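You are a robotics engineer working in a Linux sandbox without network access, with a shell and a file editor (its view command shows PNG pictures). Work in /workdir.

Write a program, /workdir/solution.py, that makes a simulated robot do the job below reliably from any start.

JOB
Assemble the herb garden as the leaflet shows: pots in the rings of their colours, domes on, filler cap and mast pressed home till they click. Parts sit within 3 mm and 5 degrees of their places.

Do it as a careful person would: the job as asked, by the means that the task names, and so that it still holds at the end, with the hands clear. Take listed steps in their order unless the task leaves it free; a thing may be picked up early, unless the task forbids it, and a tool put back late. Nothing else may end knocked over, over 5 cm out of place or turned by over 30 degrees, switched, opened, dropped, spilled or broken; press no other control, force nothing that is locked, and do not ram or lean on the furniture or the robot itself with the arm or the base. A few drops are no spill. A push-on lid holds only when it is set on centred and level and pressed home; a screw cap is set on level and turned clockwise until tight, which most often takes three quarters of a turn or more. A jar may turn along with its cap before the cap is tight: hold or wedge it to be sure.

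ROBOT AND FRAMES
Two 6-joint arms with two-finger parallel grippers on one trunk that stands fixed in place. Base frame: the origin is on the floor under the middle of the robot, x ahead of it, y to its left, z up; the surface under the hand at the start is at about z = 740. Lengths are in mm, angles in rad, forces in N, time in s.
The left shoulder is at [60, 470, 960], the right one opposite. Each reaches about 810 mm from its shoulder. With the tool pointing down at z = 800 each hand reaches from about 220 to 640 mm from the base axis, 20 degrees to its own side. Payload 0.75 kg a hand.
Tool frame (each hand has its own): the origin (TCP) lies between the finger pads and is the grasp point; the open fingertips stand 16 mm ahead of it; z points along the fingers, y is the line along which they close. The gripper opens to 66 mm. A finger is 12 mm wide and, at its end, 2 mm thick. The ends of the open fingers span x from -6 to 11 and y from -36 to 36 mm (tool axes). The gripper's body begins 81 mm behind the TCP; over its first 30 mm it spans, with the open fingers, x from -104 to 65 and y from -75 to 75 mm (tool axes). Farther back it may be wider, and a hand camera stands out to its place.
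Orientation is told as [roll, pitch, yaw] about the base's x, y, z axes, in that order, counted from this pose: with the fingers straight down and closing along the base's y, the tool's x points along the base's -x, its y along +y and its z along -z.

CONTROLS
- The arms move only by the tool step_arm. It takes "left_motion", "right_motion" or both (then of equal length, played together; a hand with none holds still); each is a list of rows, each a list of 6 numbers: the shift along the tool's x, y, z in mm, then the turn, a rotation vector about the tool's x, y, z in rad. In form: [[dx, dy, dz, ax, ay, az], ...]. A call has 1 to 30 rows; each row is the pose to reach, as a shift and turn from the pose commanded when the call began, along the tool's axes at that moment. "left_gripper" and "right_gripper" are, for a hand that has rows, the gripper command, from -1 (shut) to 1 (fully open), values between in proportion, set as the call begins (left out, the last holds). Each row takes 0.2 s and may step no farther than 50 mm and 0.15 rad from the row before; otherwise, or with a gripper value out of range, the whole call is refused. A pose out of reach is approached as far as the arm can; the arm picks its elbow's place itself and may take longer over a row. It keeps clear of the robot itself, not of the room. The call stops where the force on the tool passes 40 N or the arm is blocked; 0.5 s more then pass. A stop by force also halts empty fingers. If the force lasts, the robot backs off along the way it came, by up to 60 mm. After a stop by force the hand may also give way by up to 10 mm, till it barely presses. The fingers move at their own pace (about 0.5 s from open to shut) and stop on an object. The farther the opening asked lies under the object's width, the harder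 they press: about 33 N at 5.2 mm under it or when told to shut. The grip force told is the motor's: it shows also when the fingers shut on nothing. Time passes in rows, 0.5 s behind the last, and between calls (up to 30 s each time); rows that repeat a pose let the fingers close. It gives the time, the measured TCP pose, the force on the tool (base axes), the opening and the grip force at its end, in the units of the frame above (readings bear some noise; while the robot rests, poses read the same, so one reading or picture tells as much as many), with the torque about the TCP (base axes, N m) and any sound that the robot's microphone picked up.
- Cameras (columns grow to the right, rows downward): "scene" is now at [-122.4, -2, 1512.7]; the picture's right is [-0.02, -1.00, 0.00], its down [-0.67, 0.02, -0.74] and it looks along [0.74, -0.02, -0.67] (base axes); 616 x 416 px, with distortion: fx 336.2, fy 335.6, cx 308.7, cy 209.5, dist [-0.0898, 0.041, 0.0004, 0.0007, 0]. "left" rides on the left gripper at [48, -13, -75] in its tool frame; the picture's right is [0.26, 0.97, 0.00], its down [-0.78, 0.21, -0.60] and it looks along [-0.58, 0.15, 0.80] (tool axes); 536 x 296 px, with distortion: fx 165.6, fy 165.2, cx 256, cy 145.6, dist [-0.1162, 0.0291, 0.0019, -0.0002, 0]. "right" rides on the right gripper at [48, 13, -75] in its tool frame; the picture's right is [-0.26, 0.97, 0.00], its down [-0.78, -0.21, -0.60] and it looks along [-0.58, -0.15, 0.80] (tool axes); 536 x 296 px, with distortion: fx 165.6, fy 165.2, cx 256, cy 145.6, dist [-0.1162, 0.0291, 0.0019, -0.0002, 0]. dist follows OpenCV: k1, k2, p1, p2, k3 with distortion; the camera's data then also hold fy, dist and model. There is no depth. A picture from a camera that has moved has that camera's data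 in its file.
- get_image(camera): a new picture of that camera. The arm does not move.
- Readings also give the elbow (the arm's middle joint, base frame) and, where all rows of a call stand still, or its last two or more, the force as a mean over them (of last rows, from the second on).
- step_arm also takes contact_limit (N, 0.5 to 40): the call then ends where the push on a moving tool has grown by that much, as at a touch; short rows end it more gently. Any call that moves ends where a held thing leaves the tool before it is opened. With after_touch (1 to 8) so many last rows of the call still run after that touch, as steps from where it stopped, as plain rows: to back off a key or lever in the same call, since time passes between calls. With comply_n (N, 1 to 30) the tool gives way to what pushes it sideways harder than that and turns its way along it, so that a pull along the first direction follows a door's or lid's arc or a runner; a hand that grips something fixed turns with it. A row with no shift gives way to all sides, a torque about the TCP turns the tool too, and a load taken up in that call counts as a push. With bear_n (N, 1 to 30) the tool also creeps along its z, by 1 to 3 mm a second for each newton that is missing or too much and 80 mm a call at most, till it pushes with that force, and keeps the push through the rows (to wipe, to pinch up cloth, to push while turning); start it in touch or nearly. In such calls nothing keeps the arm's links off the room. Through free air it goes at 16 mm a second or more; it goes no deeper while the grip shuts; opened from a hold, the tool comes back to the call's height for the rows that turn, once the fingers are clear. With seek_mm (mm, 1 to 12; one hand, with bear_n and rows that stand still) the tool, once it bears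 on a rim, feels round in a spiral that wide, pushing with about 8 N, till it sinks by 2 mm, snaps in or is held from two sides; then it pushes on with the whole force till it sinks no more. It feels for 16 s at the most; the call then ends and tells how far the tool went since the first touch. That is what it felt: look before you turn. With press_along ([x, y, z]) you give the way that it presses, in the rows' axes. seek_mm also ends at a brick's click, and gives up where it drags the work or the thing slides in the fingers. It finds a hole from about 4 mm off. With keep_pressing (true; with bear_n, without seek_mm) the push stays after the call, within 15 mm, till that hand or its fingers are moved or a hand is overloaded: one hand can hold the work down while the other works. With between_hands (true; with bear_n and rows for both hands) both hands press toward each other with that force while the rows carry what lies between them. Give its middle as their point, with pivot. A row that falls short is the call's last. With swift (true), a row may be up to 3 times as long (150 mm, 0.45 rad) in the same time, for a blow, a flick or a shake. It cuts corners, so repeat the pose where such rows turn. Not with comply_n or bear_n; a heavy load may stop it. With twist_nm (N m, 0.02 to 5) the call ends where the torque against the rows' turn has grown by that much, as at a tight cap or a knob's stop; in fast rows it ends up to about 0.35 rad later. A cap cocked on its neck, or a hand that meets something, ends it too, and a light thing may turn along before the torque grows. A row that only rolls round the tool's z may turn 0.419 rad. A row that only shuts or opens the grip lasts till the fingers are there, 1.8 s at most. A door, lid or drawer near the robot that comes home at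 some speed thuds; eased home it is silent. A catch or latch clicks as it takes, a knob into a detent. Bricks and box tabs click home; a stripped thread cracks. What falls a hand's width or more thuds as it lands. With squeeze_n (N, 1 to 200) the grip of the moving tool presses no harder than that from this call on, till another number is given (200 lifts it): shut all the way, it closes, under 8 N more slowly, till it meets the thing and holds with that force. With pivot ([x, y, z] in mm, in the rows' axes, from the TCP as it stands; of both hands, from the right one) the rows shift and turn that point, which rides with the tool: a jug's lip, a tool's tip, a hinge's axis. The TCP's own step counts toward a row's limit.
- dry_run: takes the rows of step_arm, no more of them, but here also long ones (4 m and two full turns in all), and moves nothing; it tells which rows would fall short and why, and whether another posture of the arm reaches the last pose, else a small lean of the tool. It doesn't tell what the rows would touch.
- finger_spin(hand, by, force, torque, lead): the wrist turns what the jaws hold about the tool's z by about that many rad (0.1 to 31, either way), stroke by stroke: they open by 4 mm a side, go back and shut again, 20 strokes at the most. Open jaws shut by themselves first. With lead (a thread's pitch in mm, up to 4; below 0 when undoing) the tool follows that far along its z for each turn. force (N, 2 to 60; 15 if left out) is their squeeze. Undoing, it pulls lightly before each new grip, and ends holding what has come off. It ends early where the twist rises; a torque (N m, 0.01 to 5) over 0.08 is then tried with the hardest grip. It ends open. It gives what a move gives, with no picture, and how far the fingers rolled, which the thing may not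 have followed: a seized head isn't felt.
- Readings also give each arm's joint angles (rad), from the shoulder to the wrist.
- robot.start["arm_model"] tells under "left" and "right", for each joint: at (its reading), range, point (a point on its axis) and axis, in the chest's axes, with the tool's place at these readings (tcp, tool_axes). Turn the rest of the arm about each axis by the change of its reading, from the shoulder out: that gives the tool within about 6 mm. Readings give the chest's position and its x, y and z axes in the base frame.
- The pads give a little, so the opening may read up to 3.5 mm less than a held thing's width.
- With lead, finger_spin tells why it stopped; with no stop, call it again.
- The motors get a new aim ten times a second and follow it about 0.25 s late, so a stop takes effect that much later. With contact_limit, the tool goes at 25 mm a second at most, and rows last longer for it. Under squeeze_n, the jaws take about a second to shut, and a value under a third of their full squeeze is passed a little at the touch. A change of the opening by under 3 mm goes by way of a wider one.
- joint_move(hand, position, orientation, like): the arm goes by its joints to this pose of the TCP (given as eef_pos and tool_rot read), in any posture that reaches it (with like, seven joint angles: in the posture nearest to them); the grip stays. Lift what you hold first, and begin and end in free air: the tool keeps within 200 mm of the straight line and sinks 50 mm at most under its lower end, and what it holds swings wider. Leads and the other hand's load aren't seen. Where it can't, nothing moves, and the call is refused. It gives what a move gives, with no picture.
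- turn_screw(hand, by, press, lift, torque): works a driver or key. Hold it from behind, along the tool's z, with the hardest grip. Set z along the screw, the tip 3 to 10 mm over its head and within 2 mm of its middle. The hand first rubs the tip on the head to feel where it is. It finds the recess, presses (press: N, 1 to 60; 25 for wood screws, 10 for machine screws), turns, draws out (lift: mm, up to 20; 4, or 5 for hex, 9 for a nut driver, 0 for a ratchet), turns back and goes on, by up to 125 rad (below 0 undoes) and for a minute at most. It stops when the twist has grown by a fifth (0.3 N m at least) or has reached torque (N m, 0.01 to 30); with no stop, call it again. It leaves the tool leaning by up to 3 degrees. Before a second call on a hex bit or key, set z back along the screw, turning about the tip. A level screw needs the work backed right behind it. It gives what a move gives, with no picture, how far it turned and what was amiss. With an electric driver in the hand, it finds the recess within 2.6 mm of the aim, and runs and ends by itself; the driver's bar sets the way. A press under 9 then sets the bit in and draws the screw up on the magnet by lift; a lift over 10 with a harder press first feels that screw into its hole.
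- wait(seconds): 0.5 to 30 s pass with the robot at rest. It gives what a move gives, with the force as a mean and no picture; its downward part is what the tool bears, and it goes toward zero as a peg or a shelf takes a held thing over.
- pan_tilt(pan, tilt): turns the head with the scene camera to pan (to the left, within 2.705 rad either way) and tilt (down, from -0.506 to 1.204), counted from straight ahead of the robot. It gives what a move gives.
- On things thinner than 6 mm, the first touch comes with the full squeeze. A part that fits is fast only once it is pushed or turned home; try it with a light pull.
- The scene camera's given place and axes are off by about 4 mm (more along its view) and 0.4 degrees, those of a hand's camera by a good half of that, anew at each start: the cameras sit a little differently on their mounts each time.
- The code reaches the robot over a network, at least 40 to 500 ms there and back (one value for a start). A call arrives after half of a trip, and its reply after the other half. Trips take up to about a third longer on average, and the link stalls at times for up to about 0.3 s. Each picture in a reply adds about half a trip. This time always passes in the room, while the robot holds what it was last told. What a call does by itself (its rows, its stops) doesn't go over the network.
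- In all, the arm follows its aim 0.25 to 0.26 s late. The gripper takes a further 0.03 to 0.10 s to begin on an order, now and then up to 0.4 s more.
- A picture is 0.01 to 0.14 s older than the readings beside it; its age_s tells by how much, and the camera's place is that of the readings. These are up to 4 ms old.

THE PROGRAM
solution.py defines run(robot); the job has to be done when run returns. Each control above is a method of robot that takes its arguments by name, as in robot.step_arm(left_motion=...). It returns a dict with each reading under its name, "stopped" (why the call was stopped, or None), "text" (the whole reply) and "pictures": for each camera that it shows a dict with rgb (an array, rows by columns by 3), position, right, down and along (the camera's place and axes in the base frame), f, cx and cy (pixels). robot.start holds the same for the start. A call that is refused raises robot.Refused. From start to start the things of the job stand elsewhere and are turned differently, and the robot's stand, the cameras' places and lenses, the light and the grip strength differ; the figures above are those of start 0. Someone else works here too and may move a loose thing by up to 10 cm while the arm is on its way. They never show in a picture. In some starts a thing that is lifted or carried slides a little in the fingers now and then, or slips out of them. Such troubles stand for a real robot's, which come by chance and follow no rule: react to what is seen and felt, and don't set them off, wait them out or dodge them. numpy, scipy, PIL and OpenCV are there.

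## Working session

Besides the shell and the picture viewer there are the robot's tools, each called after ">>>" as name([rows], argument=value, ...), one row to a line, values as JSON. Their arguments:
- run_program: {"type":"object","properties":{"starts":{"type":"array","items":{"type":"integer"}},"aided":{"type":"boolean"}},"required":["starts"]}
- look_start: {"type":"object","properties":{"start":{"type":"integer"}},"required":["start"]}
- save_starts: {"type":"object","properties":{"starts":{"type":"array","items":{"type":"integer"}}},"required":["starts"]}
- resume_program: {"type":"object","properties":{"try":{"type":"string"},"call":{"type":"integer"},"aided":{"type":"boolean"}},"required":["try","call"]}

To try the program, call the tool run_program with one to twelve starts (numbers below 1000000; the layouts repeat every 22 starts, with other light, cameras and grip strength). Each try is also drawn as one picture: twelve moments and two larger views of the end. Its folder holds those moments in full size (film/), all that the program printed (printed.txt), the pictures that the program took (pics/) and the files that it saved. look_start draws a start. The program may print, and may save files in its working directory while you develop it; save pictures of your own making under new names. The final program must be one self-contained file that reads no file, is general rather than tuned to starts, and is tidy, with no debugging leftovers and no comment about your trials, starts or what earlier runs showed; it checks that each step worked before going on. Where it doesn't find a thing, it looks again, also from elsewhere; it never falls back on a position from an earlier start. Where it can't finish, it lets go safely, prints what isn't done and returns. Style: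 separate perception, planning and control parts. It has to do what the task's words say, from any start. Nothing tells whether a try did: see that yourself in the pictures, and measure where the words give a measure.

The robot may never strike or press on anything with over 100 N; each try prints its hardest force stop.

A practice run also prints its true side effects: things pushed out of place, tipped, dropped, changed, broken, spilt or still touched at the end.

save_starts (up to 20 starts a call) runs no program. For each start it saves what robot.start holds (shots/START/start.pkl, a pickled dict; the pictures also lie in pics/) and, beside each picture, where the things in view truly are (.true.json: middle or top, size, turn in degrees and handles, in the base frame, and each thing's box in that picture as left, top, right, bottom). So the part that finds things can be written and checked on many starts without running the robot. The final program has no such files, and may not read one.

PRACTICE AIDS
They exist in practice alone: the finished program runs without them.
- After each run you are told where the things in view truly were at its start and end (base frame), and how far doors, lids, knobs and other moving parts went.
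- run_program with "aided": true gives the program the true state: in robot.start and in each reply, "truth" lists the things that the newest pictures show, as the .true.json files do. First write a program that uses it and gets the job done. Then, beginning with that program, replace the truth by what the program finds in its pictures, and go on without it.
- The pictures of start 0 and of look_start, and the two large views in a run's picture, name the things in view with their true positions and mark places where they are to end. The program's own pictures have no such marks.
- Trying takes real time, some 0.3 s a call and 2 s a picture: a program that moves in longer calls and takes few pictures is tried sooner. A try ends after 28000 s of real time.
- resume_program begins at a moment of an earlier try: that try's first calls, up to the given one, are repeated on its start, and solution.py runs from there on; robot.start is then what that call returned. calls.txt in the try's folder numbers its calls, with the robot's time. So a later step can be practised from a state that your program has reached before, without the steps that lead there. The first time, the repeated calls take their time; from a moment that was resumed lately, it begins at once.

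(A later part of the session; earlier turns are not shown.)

```bash
cd /workdir; cat src/m_arm.py src/m_body.py src/e_layout.py src/h_calibration.py
```

```text
# ======================================================================
# Control
# ======================================================================

class Setback(Exception):
    """A step did not go as planned."""


SETBACKS = (Setback, np.linalg.LinAlgError)


class Link:
    """Calls the robot's controls, hands the readings to the arms, and keeps the last sound that a catch made."""

    def __init__(self, robot):
        self.robot, self.start = robot, robot.start
        self.arms, self.catch = [], None

    def __call__(self, control, **arguments):
        try:
            reply = getattr(self.robot, control)(**arguments)
        except self.robot.Refused as refusal:
            raise Setback(f"{control} was refused: {refusal}") from None
        for sound in re.findall("snap|click|pop", str(reply.get("heard"))):
            self.catch = "open" if sound == "pop" else "shut"
        for arm in self.arms:
            if arm.side + "_eef_pos" in reply:
                arm.note(reply)
        return reply


class Arm:
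    """Moves one tool to true poses, making up for the joints' offsets, play and softness."""

    STIFFNESS = np.array([170.0, 280.0, 280.0, 85.0, 250.0, 12.0])
    TOUCH = 13.0

    def __init__(self, link, side):
        self.link, self.side = link, side
        self.home = leaning(SHOULDER[side] + (280, 0, 70), 0, 0)
        self.offsets = np.zeros(6)
        self.trim = np.zeros((2, 6))
        self.going = np.zeros(6)
        self.strain = np.zeros(6)
        self.cargo, self.held = None, None
        link.arms.append(self)
        self.note(link.start)
        self.command = self.read
        self.camera = HandCamera(link.start["pictures"][side], self.read, self.opening)

    @property
    def q(self):
        return self.read_q + self.offsets

    @property
    def tool(self):
        return chain(self.side, self.q)[0]

    def note(self, reply):
        side = self.side
        self.opening = reply[side + "_opening"]
        self.in_touch = norm(reply[side + "_contact_force"]) > self.TOUCH
        self.read_q = np.delete(reply[side + "_joint angles"], 2)
        turn = Rotation.from_euler("xyz", reply[side + "_tool_rot"]).as_matrix()
        self.note_pose(pose(reply[side + "_eef_pos"], turn @ FINGERS_DOWN))

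    def note_pose(self, read):
        """Refine the coarse joint readings by the finer reading of the tool's pose."""
        scale = np.array([1, 1, 1, 200, 200, 200.0])
        jacobian = arm_jacobian(self.side, self.read_q) * scale[:, None]
        miss = twist_between(chain(self.side, self.read_q)[0], read) * scale
        self.read_q = self.read_q + np.linalg.solve(jacobian.T @ jacobian + 100 * np.eye(6), jacobian.T @ miss)
        self.read = read

    def look(self):
        picture = self.link("get_image", camera=self.side)["pictures"][self.side]
        self.note_pose(self.camera.read_tool(picture))
        return self.camera.view(picture, self.tool, self.opening)

    def lead(self, q, going):
        """How far each joint's aim must lie ahead of it while it goes down (-1) or up (1)."""
        torque = gravity_torque(self.side, q)
        middle = np.array([0, -5, -6, 0, 0, 0]) - torque * (0, 2.9, 0, 10, 8, 10)
        play = np.array([2.5, 12 + 1.1 * torque[1], 7.3, 2.5, 3, 3])
        return (middle + going * play) / 1000 + self.trim.mean(0) + going * (self.trim[1] - self.trim[0]) / 2

    def rows(self, path, forces):
        """The poses to command so that the joints follow the path and the tool pushes with the forces."""
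        aims, before = [], self.q + self.strain
        for q, force in zip(path, np.broadcast_to(forces, (len(path), 3))):
            self.strain = arm_jacobian(self.side, q)[:3].T @ force / 1000 / self.STIFFNESS
            aim = q + self.strain
            self.going = np.clip(self.going + (aim - before) / 0.0008, -1, 1)
            aims.append(chain(self.side, aim - self.offsets + self.lead(q, self.going))[0])
            before = aim
        return aims

    def run(self, path, forces=0.0, rest=1, opening=None):
        fingers = {} if opening is None else {self.side + "_gripper": opening / 33 - 1}
        play({self: self.rows(path, forces)}, rest, **fingers)

    def learn(self, wanted):
        """Adjust the leads by what the last free move fell short of the wanted joint angles."""
        if self.in_touch:
            return
        short = np.clip(wanted - self.q, -0.03, 0.03)
        share = np.array([1 - self.going, 1 + self.going]) / 2
        self.trim += short * (0.3 + 0.7 * share) * (0.4, 0.7, 0.5, 0.15, 0.2, 0.15)

    def miss(self, goal):
        twist = twist_between(self.tool, goal)
        return norm(twist[:3]) + 60 * norm(twist[3:])

    def way_through(self, goals, step):
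        poses = [T for a, b in zip([self.tool] + goals, goals) for T in straight(a, b, step)]
        path = follow(self.side, self.q, poses, 0.0)
        if path is None:
            raise Setback(f"the {self.side} arm cannot reach there")
        return path

    def glide(self, *goals, step=25.0):
        """Go straight through the goals, which may lie in touch with something."""
        self.run(self.way_through(list(goals), step))

    def steer(self, *goals, step):
        """Go straight through goals in free air."""
        path = self.way_through(list(goals), step)
        self.run(path)
        self.learn(path[-1])

    def press(self, depth, newtons):
        """Go straight down, push, and ease off to a light touch that cannot pull on the work."""
        path = self.way_through([lifted(self.tool, -depth)], 2.0)
        way = self.rows(path, -Z)
        push = self.rows(path[-1:] * 6, -np.outer(np.linspace(2, newtons, 6), Z))
        play({self: way + push + push[-1:] * 3 + push[-2::-2]})
        self.strain = np.zeros(6)

    def grip(self, opening, **options):
        options[self.side + "_gripper"] = float(np.clip(opening / 33 - 1, -1, 1))
        play({self: [self.command]}, 2, **options)

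    def release(self):
        self.grip(self.opening + 12)
        self.glide(drawn_in(self.side, backed(self.tool, 45), REACH), step=12)

    def park(self):
        self.link("joint_move", hand=self.side, position=self.home[:3, 3].tolist(), orientation=[0, 0, 0])
        self.command = self.home


def play(aims, rest=1, **options):
    """Send each arm through its poses; all lists are equally long."""
    arms = list(aims)
    frames, before = [], [arm.command for arm in arms]
    for frame in zip(*aims.values()):
        twists = [twist_between(a, b) for a, b in zip(before, frame)]
        count = 1 + int(max(max(norm(t[:3]) / 45, norm(t[3:]) / 0.14) for t in twists))
        frames += [[nudged(a, t * (k + 1) / count) for a, t in zip(before, twists)] for k in range(count)]
        before = frame
    frames += [before] * rest
    for first in range(0, len(frames), 30):
        chunk = frames[first:first + 30]
        for k, arm in enumerate(arms):
            local = [inv(arm.command) @ frame[k] for frame in chunk]
            options[arm.side + "_motion"] = [np.r_[T[:3, 3], rotvec(T[:3, :3])].tolist() for T in local]
        reply = arms[0].link("step_arm", **options)
        cut_short = reply["stopped"] or "out of reach" in reply["text"]
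        for arm, last in zip(arms, chunk[-1]):
            arm.command = arm.read if cut_short else last
        if cut_short:
            raise Setback(reply["stopped"] or "a pose was out of reach")


class Body:
    """Both arms and the head, with what they know of the table."""

    HEAD_POSES = ((0.0, 0.8), (-0.2, 0.7), (0.2, 0.9))
    CALIBRATION_POSES = ((0, 25, 0), (-25, 35, -35), (25, 35, 35), (10, 15, -40), (-10, 15, 40))

    def __init__(self, robot):
        self.link = Link(robot)
        self.arms = {side: Arm(self.link, side) for side in SHOULDER}
        self.layout = Layout()
        self.head, self.head_mount = None, np.eye(4)

    def other(self, arm):
        return self.arms["left" if arm.side == "right" else "right"]

    def hands(self, *without):
        """The hands and their loads as posed shapes."""
        arms = [arm for arm in self.arms.values() if arm not in without]
        return ([(hand_shape(arm.opening), arm.tool) for arm in arms]
                + [(SHAPES[arm.cargo], arm.tool @ arm.held) for arm in arms if arm.cargo])

    def room(self, arm, *without):
        other = self.other(arm)
        return Room(self.layout.things(*without) + self.hands(arm), arm_balls(other.side, other.q, other.opening))

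    def travel(self, arm, goal, opening=None):
        cargo = apply(arm.held, SHAPES[arm.cargo].hull_points()) if arm.cargo else None
        path = goal is not None and route(arm.side, arm.q, goal, self.room(arm), max(arm.opening, opening or 0), cargo)
        if not path:
            raise Setback(f"no clear way for the {arm.side} arm")
        arm.run(path, opening=opening)
        arm.learn(path[-1])

    def face(self, arm, target, distance, turn, lean):
        """Bring an empty hand's camera to a view of the target; turn and lean are in degrees."""
        self.travel(arm, best_viewpoint(arm.side, target, distance, turn * DEG, lean * DEG, self.room(arm)), 66)

    def go_home(self, arm):
        """Clear the scene camera's view; a held part stays upright."""
        if arm.cargo:
            turn = rot(-Z * bearing(arm.side, arm.tool[:3, 3]))
            self.travel(arm, pose(arm.home[:3, 3] + (90, 0, -40), turn @ arm.tool[:3, :3]))
        elif norm((arm.tool - arm.home)[:3, 3]) > 40:
            self.travel(arm, arm.home, opening=66)

    def scene(self, head=HEAD_POSES[0]):
        if head != self.head:
            self.link("pan_tilt", pan=head[0], tilt=head[1])
            self.head = head
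        picture = self.link("get_image", camera="scene")["pictures"]["scene"]
        return View(picture, View.camera_of(picture) @ self.head_mount)

    # ---- finding the things

    def other_views(self, by_hand):
        """Pictures of the table from more and more places, each with the hands that it may show."""
        for head in self.HEAD_POSES[1:2 if by_hand else 3]:
            yield self.scene(head), self.hands()
        for side, sign in (("right", -1), ("left", 1)) if by_hand else ():
            arm = self.arms[side]
            for x, y, turn in ((600, 330, 0), (420, 300, -25 * sign), (520, 60, 0)) if arm.cargo is None else ():
                try:
                    self.face(arm, np.array([x, sign * y, TABLE_Z]), 330, turn, 20)
                except Setback:
                    continue
                yield arm.look(), self.hands(arm)
            self.go_home(arm)

    def survey(self, suspects=(), by_hand=True):
        """Check that the things on the table are where they were; look for the others and for the suspects."""
        layout, view = self.layout, self.scene()
        held = [arm.cargo for arm in self.arms.values()]
        on_table = [name for name in layout.where if layout.on_table(name) and name != "leaflet"]
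        sought = [name for name in on_table if name in suspects or seems_moved(layout, view, self.hands(), name)]
        sought += [name for name in SHAPES if name not in [*layout.where, *held]]
        for name in set(sought) - {"trough"}:
            layout.where.pop(name, None)
        lost, views = sought, itertools.chain([(view, self.hands())], self.other_views(by_hand))
        while lost and (seen := next(views, None)):
            lost = search(layout, *seen, lost)
        for name in layout.handled.intersection(sought, layout.where):
            self.inspect(name)
        for arm in self.arms.values():
            if arm.cargo is None:
                self.go_home(arm)
        if "trough" in lost and ("trough" not in on_table or seems_moved(layout, self.scene(), self.hands(), "trough")):
            raise Setback("the trough is not found")

    def inspect(self, name):
        """Take a close look at how a part lies that may have fallen."""
        arm = self.arms[PARTS[name].hand]
        if arm.cargo is None:
            self.face(arm, SHAPES[name].middle(self.layout.where[name]), 220, 0, 25)
            search(self.layout, arm.look(), self.hands(arm), [name])

    def calibrate(self):
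        """Find the joints' offsets and the head camera's error from views of the trough."""
        first = self.layout.where["trough"]
        calibration, middle = Calibration(first), apply(first, (0, 0, 50))
        for arm in self.arms.values():
            for least, (turn, lean, spin) in itertools.product((0.62, 0.5), self.CALIBRATION_POSES):
                if least < 0.6 and calibration.is_settled(arm.side):
                    break
                arm.offsets = calibration.offsets(arm.side)
                heading = bearing(arm.side, middle) + turn * DEG
                self.travel(arm, viewpoint(arm.side, middle, 240, heading, lean * DEG, spin * DEG))
                view = arm.look()
                fit = self.layout.fit(view, "trough", calibration.expected(arm.side, arm.read_q))
                if fit.support > least:
                    calibration.add(arm.side, arm.read_q, view.tool, fit)
            self.go_home(arm)
        for side, arm in self.arms.items():
            arm.offsets = calibration.offsets(side)
        view = self.scene()
        again = self.layout.fit(view, "trough", Fit(first, slack_of(3, 0.1, 0.1, 1)))
        if again.support < 0.42 or norm((again.T - first)[:3, 3]) > 4:
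            raise Setback("the trough has been moved")
        if not all(map(calibration.is_settled, self.arms)):
            raise Setback("the hands' cameras do not make out the trough")
        correction = calibration.trough() @ inv(levelled(again.T, TABLE_Z))
        self.head_mount = self.head_mount @ inv(view.camera) @ correction @ view.camera
        self.layout.where = {name: correction @ T for name, T in self.layout.where.items()}

    # ---- a held part

    def check_hold(self, arm):
        """Find the held part again; gives how it has moved in the tool frame."""
        view, loose = arm.look(), slip_slack(arm.tool, arm.held)
        sliding = Fit(view.tool, loose).loosened(np.r_[0, 0, 10, 0, 0, 0][:, None]).slack
        found = self.layout.track(view, arm.cargo, Fit(arm.tool @ arm.held), 0.4 * loose, sliding)
        before, arm.held = arm.held, arm.held if found is None else inv(arm.tool) @ found[0].T
        return arm.held @ inv(before)


class Layout:
    """Where each thing is believed to be, which parts have been handled, and which are fitted."""

    TOOL_SLACK = slack_of(2.0, 2.0, 0.7, 0.7)
    PLAY = slack_of(0.7, 0.3, 0.3, 0.3)

    def __init__(self):
        self.where = {}
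        self.handled = set()
        self.fitted = []

    def things(self, *without):
        return [(SHAPES[name], T) for name, T in self.where.items() if name not in without]

    def seat(self, name):
        return self.where[PARTS[name].base] @ PARTS[name].seat

    def on_table(self, name):
        return name in self.where and SHAPES[name].lowest(self.where[name]) < TABLE_Z + 9

    def put(self, name, T):
        """Note a thing's pose; the fitted parts move with the trough."""
        if name == "trough":
            for rider in self.fitted:
                self.where[rider] = T @ inv(self.where[name]) @ self.where[rider]
        self.where[name] = T

    def correct(self, name, T):
        """Take over a sighting's place and heading; the thing rests as it did."""
        self.put(name, slid(self.where[name], T))

    def expected(self, view, name, doubt):
        return Fit(view.tool, self.TOOL_SLACK).carrying(inv(view.tool) @ self.where[name],
                                                        slack_of(doubt, 0.1, 0.1, doubt / 3))

    def fit(self, view, name, prior, screens=()):
        view.screens = self.things(name) + list(screens)
        return locate([view], SHAPES[name], prior)

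    def sight(self, view, name, doubt=2.0, screens=()):
        """Find a thing in a hand's picture, with the help of what it sits on; doubt is in mm.

        Gives None where the picture should show the thing plainly and does not.
        """
        prior, backed_up = self.expected(view, name, doubt), True
        if name in self.fitted:
            base = self.sight(view, PARTS[name].base, doubt, screens)
            backed_up = base is not None
            prior = base.carrying(PARTS[name].seat, self.PLAY) if backed_up else prior
        fit = self.fit(view, name, prior, screens)
        if fit.support > 0.45 and fit.count > 20:
            return fit
        return prior if backed_up and len(Outline(view, SHAPES[name], prior.T)) < 70 else None

    def track(self, view, name, anchor, slack, loose, screens=()):
        """Find a part within the slack of an anchor pose, or within the loose slack if it has slid or tipped.

        The anchor has a slack of its own and takes its share of what the picture shows.
        Gives the part's pose with its slack against the anchor, and the anchor's pose; or None.
        """
        fit = self.fit(view, name, anchor.loosened(slack), screens)
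        if fit.support < 0.8:
            wide = self.fit(view, name, anchor.loosened(loose), screens)
            if wide.support > fit.support + 0.1 and wide.count > 1.15 * fit.count:
                fit, slack = self.fit(view, name, Fit(wide.T, anchor.loosened(loose).slack), screens), loose
        if fit.support < 0.35 or fit.count < 15:
            return None
        own = slack @ slack.T
        total = own + anchor.slack @ anchor.slack.T
        share, moved = own @ inv(total), twist_between(anchor.T, fit.T)
        remaining = own - share @ (total - fit.slack @ fit.slack.T) @ share.T
        return Fit(fit.T, np.linalg.cholesky(remaining), fit.support), nudged(anchor.T, moved - share @ moved)


def slip_slack(tool, held):
    """How a held part may shift between the flat pads: along them, and about the line they close on."""
    spread = np.kron(np.eye(2), tool[:3, :3]) @ np.diag([4, 0.3, 4, 0.4 * DEG, 7 * DEG, 0.4 * DEG])
    return Fit(tool @ pose(PINCH), spread).carrying(pose(-PINCH) @ held, slack_of(1.5, 1.5, 1.0, 1.0)).slack


def squared(held, grip):
    """A gripped part's pose in the tool once the pads have centred it and lined it up."""
    pinch = held @ grip @ pose(PINCH)
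    return pose(pinch[:3, 3] * (1, 0, 1), turn_between(pinch[:3, 1], Y) @ pinch[:3, :3]) @ inv(grip @ pose(PINCH))


class Calibration:
    """Finds both arms' joint offsets from sightings of the trough, which stands level on the table."""

    OFFSET_SPREAD = np.array([1.2, 1.2, 1.2, 3.0, 2.0, 3.0]) * DEG
    NOISE = np.array([1.0, 1.0, 1.2, 0.3 * DEG, 0.3 * DEG, 0.3 * DEG])

    def __init__(self, trough):
        self.prior = np.r_[np.zeros(12), trough[:2, 3], yaw_of(trough)]
        self.spread = np.r_[self.OFFSET_SPREAD, self.OFFSET_SPREAD, 9.0, 9.0, 1.0 * DEG]
        self.state, self.covariance = self.prior, np.diag(self.spread ** 2)
        self.sightings = []

    def offsets(self, side, state=None):
        state = self.state if state is None else state
        return state[:6] if side == "left" else state[6:12]

    def trough(self, state=None):
        x, y, yaw = (self.state if state is None else state)[12:]
        return upright(x, y, TABLE_Z, yaw)

    def is_settled(self, side):
        return sum(seen[0] == side for seen in self.sightings) >= 3

    def _miss(self, state, side, read_q, relative):
        tool = chain(side, read_q + self.offsets(side, state))[0]
        return twist_between(self.trough(state), tool @ relative)

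    def _gains(self, function):
        return np.array([(function(self.state + step) - function(self.state)) / step.sum()
                         for step in np.diag(self.spread * 1e-3)]).T

    def expected(self, side, read_q):
        """Where the trough should appear from these joint readings."""
        relative = inv(chain(side, read_q + self.offsets(side))[0]) @ self.trough()
        gains = self._gains(lambda state: self._miss(state, side, read_q, relative))
        covariance = gains @ self.covariance @ gains.T + np.diag((2 * self.NOISE) ** 2)
        return Fit(self.trough(), np.linalg.cholesky(covariance))

    def add(self, side, read_q, tool, fit):
        spread = np.hypot(self.NOISE, np.linalg.norm(fit.slack, axis=1))
        self.sightings.append((side, read_q, inv(tool) @ fit.T, spread))
        for _ in range(5):
            trust = [1 / noise / np.sqrt(1 + np.mean((self._miss(self.state, *seen) / noise) ** 2) / 4)
                     for *seen, noise in self.sightings]

            def misses(state):
                return np.concatenate([(state - self.prior) / self.spread]
                                      + [self._miss(state, *s[:3]) * w for s, w in zip(self.sightings, trust)])

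            gains = self._gains(misses)
            self.covariance = inv(gains.T @ gains)
            self.state = self.state - self.covariance @ gains.T @ misses(self.state)
```

```bash
cd /workdir; cat src/c_parts.py src/e_survey.py
```

```text
# A finger as convex pieces in the tool frame, with y counted outward from its pad.
FINGER = [
    Solid([(x, y, 15.6) for x in (-1.2, 8.4) for y in (0, 3.2)]
          + [(x, y, z) for x, z in ((-25, -52), (20, -40)) for y in (5.5, 26.5)]),
    Solid([(16 + 10.5 * np.cos(a), y, -50 + 10.5 * np.sin(a))
           for a in np.arange(12) * np.pi / 6 for y in (6.5, 26.6)]),
    box((-18.5, 19), (7, 26.5), (-85, -45)),
]


def finger_outline(opening):
    """The straight stretches of both fingers' outlines, as a hand's camera sees them."""
    shape = Shape(2.0)
    stretches = [((-1.24, -0.27, 15), (-23.81, 5.95, -48), (-1, -0.5, 0)),
                 ((-0.24, -0.27, 15.71), (7.7, -0.27, 15.71), (0, -1, 0)),
                 ((8.7, 3.04, 15), (16.29, 18.1, -22), (1, 0, 0.3)),
                 ((-18.14, 7.3, -59), (-18.14, 7.3, -66), (-1, -0.5, 0)),
                 ((25.52, 14, -44), (25.52, 25, -44), (1, 0, 1))]
    for mirror in ((1, 1, 1), (1, -1, 1)):
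        for a, b, outward in stretches:
            shape.line((a + Y * opening / 2) * mirror, (b + Y * opening / 2) * mirror,
                       np.multiply(outward, mirror), "dark")
    return shape


RIM_Z = 72.0
LEDGE_Z = 62.0
GAUGE_XY = (104.0, 30.0)
SOCKET_XY = (0.0, 88.0)
NECK_XY = (104.0, -28.0)
RING_XY = {"green": (-92.0, 14.0), "yellow": (-26.0, 14.0), "purple": (40.0, 14.0)}
DECK_TOP = 6.0
HANDLE_XY = (-26.0, -40.0)
TENON_Z = 200.0


def trough_shape():
    shape = Shape(4.0)
    shape.rectangle((-140, 140), (-70, 70), RIM_Z, "rim", corner=10)
    shape.rectangle((-133, 133), (-63, 63), RIM_Z, "bright", side=-1, corner=3)
    shape.rectangle((-140, 140), (-70, 70), 0, "pale", corner=10, weight=0.5)
    shape.line((-19, 107, RIM_Z), (19, 107, RIM_Z), Y, "rim")
    shape.rectangle((-8.5, 8.5), (79.5, 96.5), RIM_Z, "bright", side=-1, weight=2)
    shape.circle(16.2, 22.4, "bright", side=-1, centre=GAUGE_XY, weight=0.5)
    shape.circle(19.2, 22.4, "bright", centre=GAUGE_XY, weight=0.5)
    for side in (1, -1):
        shape.line((19 * side, 72, RIM_Z), (19 * side, 107, RIM_Z), side * X, "rim")
        for thickness, top in ((7, RIM_Z), (13, LEDGE_Z)):
            shape.solids += [box((140 * side, (140 - thickness) * side), (-70, 70), (0, top)),
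                             box((-140, 140), (70 * side, (70 - thickness) * side), (0, top))]
    shape.solids += [box((-139, 139), (-69, 69), (-1, 3)), box((-19, 19), (70, 107), (0, RIM_Z))]
    along = np.linspace(-130, 130, 7)
    shape.mark("pale", 2, lattice(along, (-60, -20, 20, 60), (RIM_Z,)), lattice(along, (-66,), (12,)))
    shape.mark("table", 1, lattice(along, (-86,), (0,)), lattice((-156, 156), (-20, 20, 60), (RIM_Z,)))
    shape.mark("table", 0.3, lattice((-120, -80, -45, 45, 80, 120), (84,), (RIM_Z,)))
    return shape


def deck_shape():
    shape = Shape(4.0)
    shape.block((-132.3, 132.3), (-62.1, 62.1), (0.7, DECK_TOP), "pale")
    for colour, centre in RING_XY.items():
        shape.circle(32, DECK_TOP + 0.3, colour, centre=centre)
        shape.circle(24.9, DECK_TOP + 0.3, colour, side=-1, centre=centre, weight=0.5)
    shape.circle(6.9, DECK_TOP, "bright", side=-1, centre=GAUGE_XY, weight=2)
    shape.circle(9, 18, "bright", side=-1, centre=NECK_XY, weight=2)
    shape.circle(12.9, DECK_TOP, "dark", centre=NECK_XY)
    x, y = HANDLE_XY
    shape.solids += [box((x - 30, x + 30), (y - 6, y + 6), (DECK_TOP, 30)),
                     lathe([(12.6, DECK_TOP), (12.6, 15), (11, 18)], NECK_XY)]
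    along = np.linspace(-122, 122, 7)
    shape.mark("pale", 2, lattice(along, (-54, -30, 55), (DECK_TOP,)), lattice((84, 122), (0, 30), (DECK_TOP,)))
    shape.mark("table", 1, lattice(along, (-76, 76), (0,)), lattice((-146, 146), (-45, 0, 45), (0,)))
    shape.mark("pale", -1, *(hoop(14, DECK_TOP, centre) for centre in RING_XY.values()))
    return shape


def pot_shape(colour):
    shape = Shape(2.5)
    shape.circle(27.5, 57.5, "any")
    shape.circle(24.5, 58, "dark")
    shape.circle(27.5, 46, "any", weight=0.5)
    shape.circle(19.2, 0, colour)
    shape.flank((27.5, 46), (27.5, 57.5), colour)
    shape.flank((19.2, 0), (23.1, 46), colour)
    shape.solids += [lathe([(27.5, 46), (27.5, 58)]), lathe([(19.2, 0), (23.1, 46)]),
                     lathe([(8, 58), (15, 63), (15, 70), (8, 75)])]
    shape.mark(colour, 2, hoop(12, 4))
    shape.mark(colour, 1, hoop(25, 50))
    shape.mark(colour, -2, hoop(62, 30))
    return shape


def cap_shape():
    shape = Shape(2.0)
    shape.circle(18, 0, "blue")
    shape.circle(13.7, 0, "dark", weight=2)
    shape.circle(17.5, 17, "any")
    shape.flank((18, 0), (18, 16), "blue")
    shape.solids += [lathe([(18, 0), (18, 16), (17.5, 17)])]
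    shape.mark("blue", 1, hoop(12, 4), hoop(12, 14))
    shape.mark("blue", -1, hoop(36, 9))
    return shape


def float_shape():
    shape = Shape(2.0)
    shape.circle(15, 0, "orange")
    shape.circle(15, 18, "any")
    shape.flank((15, 0), (15, 18), "orange")
    shape.flank((5, 18), (5, 66), "any")
    shape.flank((5, 66), (5, 78), "orange")
    shape.solids += [lathe([(15, 0), (15, 18)]), lathe([(5, 0), (5, 82)])]
    shape.mark("orange", 2, hoop(9, 5))
    shape.mark("pale", 1, lattice((0,), (0,), (36, 44, 52)))
    shape.mark("orange", 1, (0, 0, 74))
    shape.mark("orange", -2, hoop(34, 9))
    return shape


def dome_shape():
    shape = Shape(2.0)
    shape.circle(8.7, 43, "bright", weight=1.5)
    shape.circle(8.7, 39.3, "bright")
    shape.circle(24, 8, "bright")
    shape.circle(20.3, 8, "bright", side=-1)
    shape.circle(22.6, 0, "any", weight=0.3)
    shape.solids += [lathe([(23.5, 8), (23.5, 26), (8, 39)]), lathe([(8.7, 39.3), (8.7, 43)])]
    shape.mark("glint", 1, hoop(3, 42))
    shape.mark("glint", 1, hoop(23, 9))
    shape.mark("glint", -1, hoop(31, 9))
    shape.mark("table", 0.5, hoop(46, 20))
    return shape


def mast_shape():
    shape = Shape(3.0)
    shape.block((-7.9, 7.9), (-7.9, 7.9), (0, TENON_Z), "any", weight=0.7, ridged=True)
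    shape.block((-6.05, 6.05), (-6.05, 6.05), (TENON_Z - 2, 230), "dark", rounding=1.3, weight=2)
    shape.rectangle((-6.05, 6.05), (-6.05, 6.05), TENON_Z + 0.1, "dark", weight=3)
    along = np.linspace(10, 220, 8)
    shape.mark("table", -1, lattice((0,), (0,), along))
    shape.mark("table", 1, lattice((-22, 22), (0,), along))
    shape.mark("black", 0.3, (0, 0, 215))
    return shape


def holder_shape():
    shape = Shape(4.0)
    shape.block((-35, 35), (-35, 35), (0, 40), "pale")
    shape.mark("wood", 1, hoop(28, 6))
    shape.mark("table", -1, lattice((-29, 0, 29), (-29, 29), (4, 38)))
    shape.mark("table", 1, hoop(66, 20))
    shape.mark("wood", -1, hoop(66, 20))
    return shape


def leaflet_shape():
    shape = Shape(8.0)
    foot, top = np.array([210.0, 0, 0]), np.array([210.0, 168, 250])
    shape.line(foot * (-1, 1, 1), foot, -Y, "pale")
    for mirror in ((1, 1, 1), (-1, 1, 1)):
        shape.line(foot * mirror, top * mirror, X * mirror, "bright")
    shape.solids += [Solid([corner * (side, 1, 1) for corner in (foot, top, top * (1, 1, 0)) for side in (1, -1)])]
    along = np.linspace(-198, 198, 9)
    shape.mark("pale", 2, lattice(along, (7,), (10,)), lattice(along, (40,), (60,)), lattice(along, (120,), (180,)))
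    shape.mark("table", 1, lattice(along, (-18,), (0,)), lattice((-232, 232), (0, 30, 60, 90), (0,)))
    return shape


def lamp_shape():
    """The lamp's origin lies at the mouth of the hole in its collar."""
    shape = Shape(3.0)
    shape.block((-110.5, 110.5), (-94.7, -54.2), (0, 16.2), "dark", rounding=4.7)
    shape.block((-16, 16), (-16, 16), (0, 30), "dark", weight=2)
    shape.block((-11.8, 11.8), (-58.5, -13.5), (0, 18), "dark", rounding=1)
    shape.rectangle((-6.8, 6.8), (-6.8, 6.8), 30, "dark", weight=2)
    shape.circle(5.8, 16.6, "bright", centre=(87, -74.5))
    shape.rectangle((-101, 101), (-87, -62), -0.3, "bright")
    along = np.linspace(-102, 102, 8)
    shape.mark("black", 2, lattice(along, (-86, -64), (10,)))
    shape.mark("black", 1, lattice((-7, 7), (-34, -9, 9), (16,)))
    shape.mark("black", -2, lattice(along, (-115,), (8,)), lattice((-90, -50, 50, 90), (-24, 11), (8,)),
               lattice((-128, 128), (-74,), (8,)))
    return shape


def block_shape(*solids):
    shape = Shape(1.0)
    shape.solids += solids
    return shape


def hand_shape(opening):
    return block_shape(box((-40, 40), (-75, 75), (-111, -81)), box((-104, 65), (-35, 35), (-220, -81)),
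                       *(Solid((piece.points + Y * opening / 2) * (1, side, 1)) for piece in FINGER for side in (1, -1)))


STAND = block_shape(box((-400, 165), (-400, 400), (0, 915)))
TROUGH = trough_shape()
DECK = deck_shape()
POTS = {colour: pot_shape(colour) for colour in RING_XY}
CAP = cap_shape()
FLOAT = float_shape()
DOME = dome_shape()
MAST = mast_shape()
HOLDER = holder_shape()
LEAFLET = leaflet_shape()
LAMP = lamp_shape()

PINCH = np.array([3.0, 0, 9.0])


def grips_at(point, leans, heading=0.0):
    """Tool poses that pinch at the point, one for each lean (degrees), the best first."""
    return [leaning(point, heading, lean * DEG) @ pose(-PINCH) for lean in leans]


def both_rolls(point, leans, heading=0.0):
    """Those grips, and the same with the hand rolled over."""
    return grips_at(point, leans, heading) + grips_at(point, np.negative(leans), heading + np.pi)


class Part:
    """How a part is held and where it goes.

    It looks the same after a turn by 1 / folds, sits at `seat` on its base,
    and first meets the base when it is `entry` above that seat.
    Where it hides its seat from the hand that holds it, the other hand watches: `watch` gives
    the point to look at, and the turns and leans (degrees) of the viewpoints.
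    A tight part without a lead-in goes in corner first: `corner` gives that corner's
    x and y, and how far above the seat it meets the hole. A `loose` part has to be centred by hand.
    It can rest on the table at the `tilts` (degrees about its x axis, the steadiest first);
    the `spare_grips` serve only to move it or to turn it over.
    """

    def __init__(self, shape, hand, grips, folds, base, seat, entry, watch=None, corner=None,
                 loose=False, clicks=False, tilts=(0,), spare_grips=()):
        self.shape, self.hand, self.grips = shape, hand, grips
        self.turns = [upright(0, 0, 0, 2 * np.pi * k / folds) for k in range(folds)]
        self.base, self.seat, self.entry = base, pose(seat), entry
        self.watch, self.corner, self.loose, self.clicks = watch, corner, loose, clicks
        self.tilts, self.spare_grips = tilts, list(spare_grips)


def grip_width(shape, grip):
    return shape.width_at(apply(grip, PINCH), grip[:3, 1])


ROUND = 24
PARTS = {
    "float": Part(FLOAT, "right", grips_at((0, 0, 70), (20, 30, 10, 40, 50)), ROUND, "trough", (*GAUGE_XY, 10), 12,
                  tilts=(0, 99, 90), spare_grips=both_rolls((0, 0, 11), (40, 52, 62, 95))),
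    "deck": Part(DECK, "left", grips_at((*HANDLE_XY, 18), (15, 25, 5, 35)), 1, "trough", (0, 0, LEDGE_Z), 30,
                 watch=((80, 10, 15), (-20, 35), (30, 28)), corner=(132, 62, 10),
                 spare_grips=both_rolls((*HANDLE_XY, 18), (15, 35, 55), np.pi) + grips_at((*HANDLE_XY, 18), (45, 55))),
    "cap": Part(CAP, "right", grips_at((0, 0, 12), (15, 25, 5, 35, 45)), ROUND, "deck", (*NECK_XY, 6.3), 12,
                loose=True, clicks=True, tilts=(0, 90, 180),
                spare_grips=both_rolls((0, 0, 11), (35, 55)) + both_rolls((0, 0, 8.5), (90,))
                + both_rolls((0, 0, 6), (125, 145))),
    **{colour + " pot": Part(POTS[colour], "right", grips_at((0, 0, 57.5), (20, 30, 10, 40, 50)), ROUND,
                             "deck", (*xy, -40), 46, loose=True, tilts=(0, 80),
                             spare_grips=both_rolls((0, 0, 50), (35, 50, 65, 80))) for colour, xy in RING_XY.items()},
    **{colour + " dome": Part(DOME, "right", grips_at((0, 0, 22), (25, 35, 15, 45, 5)), ROUND,
                              "deck", (*xy, 10.7), 8, corner=(-16, 16, 8), loose=True, tilts=(0, 180, 90),
                              spare_grips=both_rolls((0, 0, 16), (35, 55, 90, 125, 145)))
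       for colour, xy in RING_XY.items()},
    "mast": Part(MAST, "right", grips_at((0, 0, 170), (45, 40, 50)) + grips_at((-3, 0, 170), (58,)), 4,
                 "trough", (*SOCKET_XY, 22), 50, watch=((0, 0, 58), (-20, 35), (35, 30)), clicks=True,
                 tilts=(90, 0), spare_grips=both_rolls((-3, 0, 115), (70, 90, 110))),
    "lamp": Part(LAMP, "left", grips_at((0, -30.5, 13.5), (45, 40, 49, 35), np.pi / 2)
                 + grips_at((-32, -74.5, 11), (35, 42, 25)), 1, "mast", (0, 0, TENON_Z), 30,
                 watch=((0, 0, 15), (-15, 32), (55, 32)), tilts=(0, -90, 170),
                 spare_grips=both_rolls((0, -30.5, 5), (135, 145, 190), np.pi / 2)
                 + both_rolls((0, -33.5, 12), (0, 20), np.pi / 2) + grips_at((0, -33.5, 14), (55,), np.pi / 2)),
}
# The grips by which a catch is pressed shut once more; the lamp's collar passes the push on to the mast.
PRESS_GRIPS = {"cap": PARTS["cap"].grips, "mast": PARTS["mast"].grips,
               "lamp": grips_at((0, 0, 24), (35, 45, 52, 57), np.pi / 2)}
SHAPES = {"trough": TROUGH, "leaflet": LEAFLET, "holder": HOLDER, **{name: part.shape for name, part in PARTS.items()}}


# Colours as log(red / green), log(blue / green) and log brightness, counted from the shaded table's; and their spreads.
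COLOURS = {
    "table": ((0.0, 0.0, 0.0), (0.07, 0.07, 0.35)),
    "sunlit": ((0.08, 0.02, 0.45), (0.06, 0.07, 0.25)),
    "pale": ((0.24, 0.09, 0.45), (0.06, 0.09, 0.25)),
    "wood": ((0.36, -0.1, 0.3), (0.06, 0.09, 0.25)),
    "black": ((0.17, 0.15, -0.95), (0.12, 0.12, 0.4)),
    "green": ((-0.43, -0.42, -0.7), (0.16, 0.2, 0.4)),
    "yellow": ((0.39, -0.97, -0.2), (0.12, 0.25, 0.4)),
    "purple": ((0.54, 0.71, -0.6), (0.18, 0.22, 0.4)),
    "blue": ((-0.35, 0.62, -0.15), (0.2, 0.2, 0.4)),
    "orange": ((0.56, -0.38, 0.1), (0.12, 0.14, 0.3)),
}


class Overview:
    """Searches the whole table in one view, by the colours of the things' marks and then by their edges."""

    CELL = 3
    BORDER = 90
    XS = np.arange(200, 910, 2 * CELL)
    YS = np.arange(-620, 621, 2 * CELL)

    def __init__(self, view):
        self.view = view
        log = np.log(view.rgb + 12)
        pixels = view.project(lattice(self.XS[15:-20:3], self.YS[25:-25:3], (TABLE_Z,)))
        samples = view.sample(log, pixels[view.is_open(pixels)][None])[0]
        greenness = samples[:, 1] - samples[:, 0]
        log -= np.median(samples[greenness >= np.median(greenness)], axis=0)
        features = np.dstack([log[..., 0] - log[..., 1], log[..., 2] - log[..., 1], log.mean(2)])
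        likeness = {name: np.exp(-0.5 * (((features - middle) / spread) ** 2).sum(2))
                    for name, (middle, spread) in COLOURS.items()}
        self.maps = {name: value / (sum(likeness.values()) + 0.02) for name, value in likeness.items()}
        self.maps["table"] += self.maps["sunlit"]
        width = int(30 * view.focal[0] / (1.4 * (view.eye[2] - TABLE_Z))) | 1
        self.maps["glint"] = (cv2.morphologyEx(log[..., 0], cv2.MORPH_TOPHAT, np.ones((width, width))) / 0.3).clip(0, 1)
        self.unknown = view.blocked.astype(np.uint8)
        self.plans = {}

    def cover(self, shape, T):
        """Take a thing's pixels out of the search."""
        self.view.screens.append((shape, T))
        for solid in shape.solids:
            corners = np.rint(self.view.project(apply(T, solid.points))).astype(np.int32)
            cv2.fillConvexPoly(self.unknown, cv2.convexHull(corners), 1)
        self.plans.clear()

    def plan(self, colour, z):
        """How well the picture shows the colour over each cell of the level plane at height z."""
        if (colour, z) not in self.plans:
            xs, ys = (axis[0] + self.CELL * np.arange(-self.BORDER, 2 * len(axis) + self.BORDER)
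                      for axis in (self.XS, self.YS))
            pixels = self.view.project(np.dstack([*np.meshgrid(xs, ys, indexing="ij"), np.full((len(xs), len(ys)), z)]))
            known = np.where(self.unknown, 0.15, self.maps[colour]).astype(np.float32)
            self.plans[colour, z] = np.where(self.view.is_open(pixels), self.view.sample(known, pixels), 0.15)
        return self.plans[colour, z]

    def scores(self, shape, rest):
        """How well the marks fit, up to 1, when the shape rests like that at each place on the table."""
        total = 0.0
        for colour, weight, points in shape.marks:
            for x, y, z in apply(rest, points):
                i, j = self.BORDER + round(x / self.CELL), self.BORDER + round(y / self.CELL)
                plan = self.plan(colour, 2 * round(z / 2))
                total = total + weight / len(points) * plan[i:i + 2 * len(self.XS):2, j:j + 2 * len(self.YS):2]
        return total / sum(max(weight, 0) for _, weight, _ in shape.marks)

    def find(self, shape, tilt, yaws, least):
        """The likeliest fit of the shape resting at that tilt whose edges have at least that support, or None."""
        rest = shape.resting(tilt)
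        rests = [upright(0, 0, 0, yaw * DEG) @ rest for yaw in yaws]
        scores = np.array([self.scores(shape, rest) for rest in rests])
        best, most = None, 0.0
        for _ in range(24 if tilt else 12):
            k, i, j = np.unravel_index(scores.argmax(), scores.shape)
            if scores[k, i, j] < max(0.4, most - 0.95):
                break
            guess = shifted(rests[k], (self.XS[i], self.YS[j], 0))
            fit = locate([self.view], shape, Fit(guess, slack_of(6, 0.1, 0.1, 5)))
            if fit.support > least and fit.count > 15 and scores[k, i, j] + fit.support > most:
                best, most = fit, scores[k, i, j] + fit.support
                best.T = slid(guess, fit.T)
            scores[np.abs(np.subtract(yaws, yaws[k])) < 13, max(i - 4, 0):i + 5, max(j - 4, 0):j + 5] = -1
        return best

    def find_thing(self, name, may_have_fallen):
        """The pose of the thing, or None. Of the ways to rest that fit well, the one that explains most counts."""
        yaws, least = SEARCHES[name]
        fits = [self.find(SHAPES[name], 0, yaws, least)]
        if may_have_fallen:
            step = 15 if len(yaws) == 1 else 6
            fits += [self.find(SHAPES[name], tilt, yaws if tilt == 180 else range(0, 360, step), 0.6)
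                     for tilt in PARTS[name].tilts if tilt]
        fits = [fit for fit in fits if fit]
        good = [fit for fit in fits if all(fit.support > other.support - 0.07 for other in fits)]
        return max(good, key=lambda fit: fit.count).T if good else None


# The things that stand on the table, the plainest first: their possible yaws, and the support that they need.
SEARCHES = {
    "trough": (range(-150, -29, 5), 0.42),
    "deck": (range(0, 360, 6), 0.6),
    **{colour + " pot": ((0,), 0.55) for colour in RING_XY},
    "float": ((0,), 0.6),
    "cap": ((0,), 0.65),
    "holder": (range(0, 90, 15), 0.6),
    "lamp": (range(0, 360, 6), 0.6),
    "leaflet": (range(-130, -49, 5), 0.3),
    "mast": (range(0, 90, 15), 0.7),
    **{colour + " dome": ((0,), 0.72) for colour in RING_XY},
}


def seems_moved(layout, view, screens, name):
    """Whether the view should show the thing at its noted place and does not."""
    T, view.screens = layout.where[name], layout.things(name) + screens
    fit = refine([view], SHAPES[name], T, Fit(T, slack_of(4, 0.1, 0.1, 2)), (3, 2, 1.5))
    shift = twist_between(T, fit.T)
    in_sight = len(Outline(view, SHAPES[name], T)) > 30
    return in_sight and (fit.support < 0.42 or norm(shift[:3]) + 100 * norm(shift[3:]) > 14)


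def mast_in_holder(layout, view):
    """The pose of the mast if the view shows it standing in its holder, or None."""
    if "holder" not in layout.where:
        return None
    fit = locate([view], MAST, Fit(lifted(layout.where["holder"], 8), slack_of(3, 0.1, 0.7, 1)))
    return levelled(fit.T, TABLE_Z + 8) if fit.support > 0.65 else None


def search(layout, view, screens, names):
    """Look for the named things all over the table; gives those that the view does not show."""
    view.screens = []
    overview, missing = Overview(view), []
    for shape, T in screens + layout.things(*names, *(layout.fitted if "trough" in names else [])):
        overview.cover(shape, T)
    for name in (name for name in SEARCHES if name in names):
        T = mast_in_holder(layout, view) if name == "mast" else None
        if T is None and (name != "mast" or name in layout.handled):
            T = overview.find_thing(name, name in layout.handled)
        if T is None:
            missing.append(name)
            continue
        layout.put(name, T)
        for thing in [name] + (layout.fitted if name == "trough" else []):
            overview.cover(SHAPES[thing], layout.where[thing])
    return missing
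```

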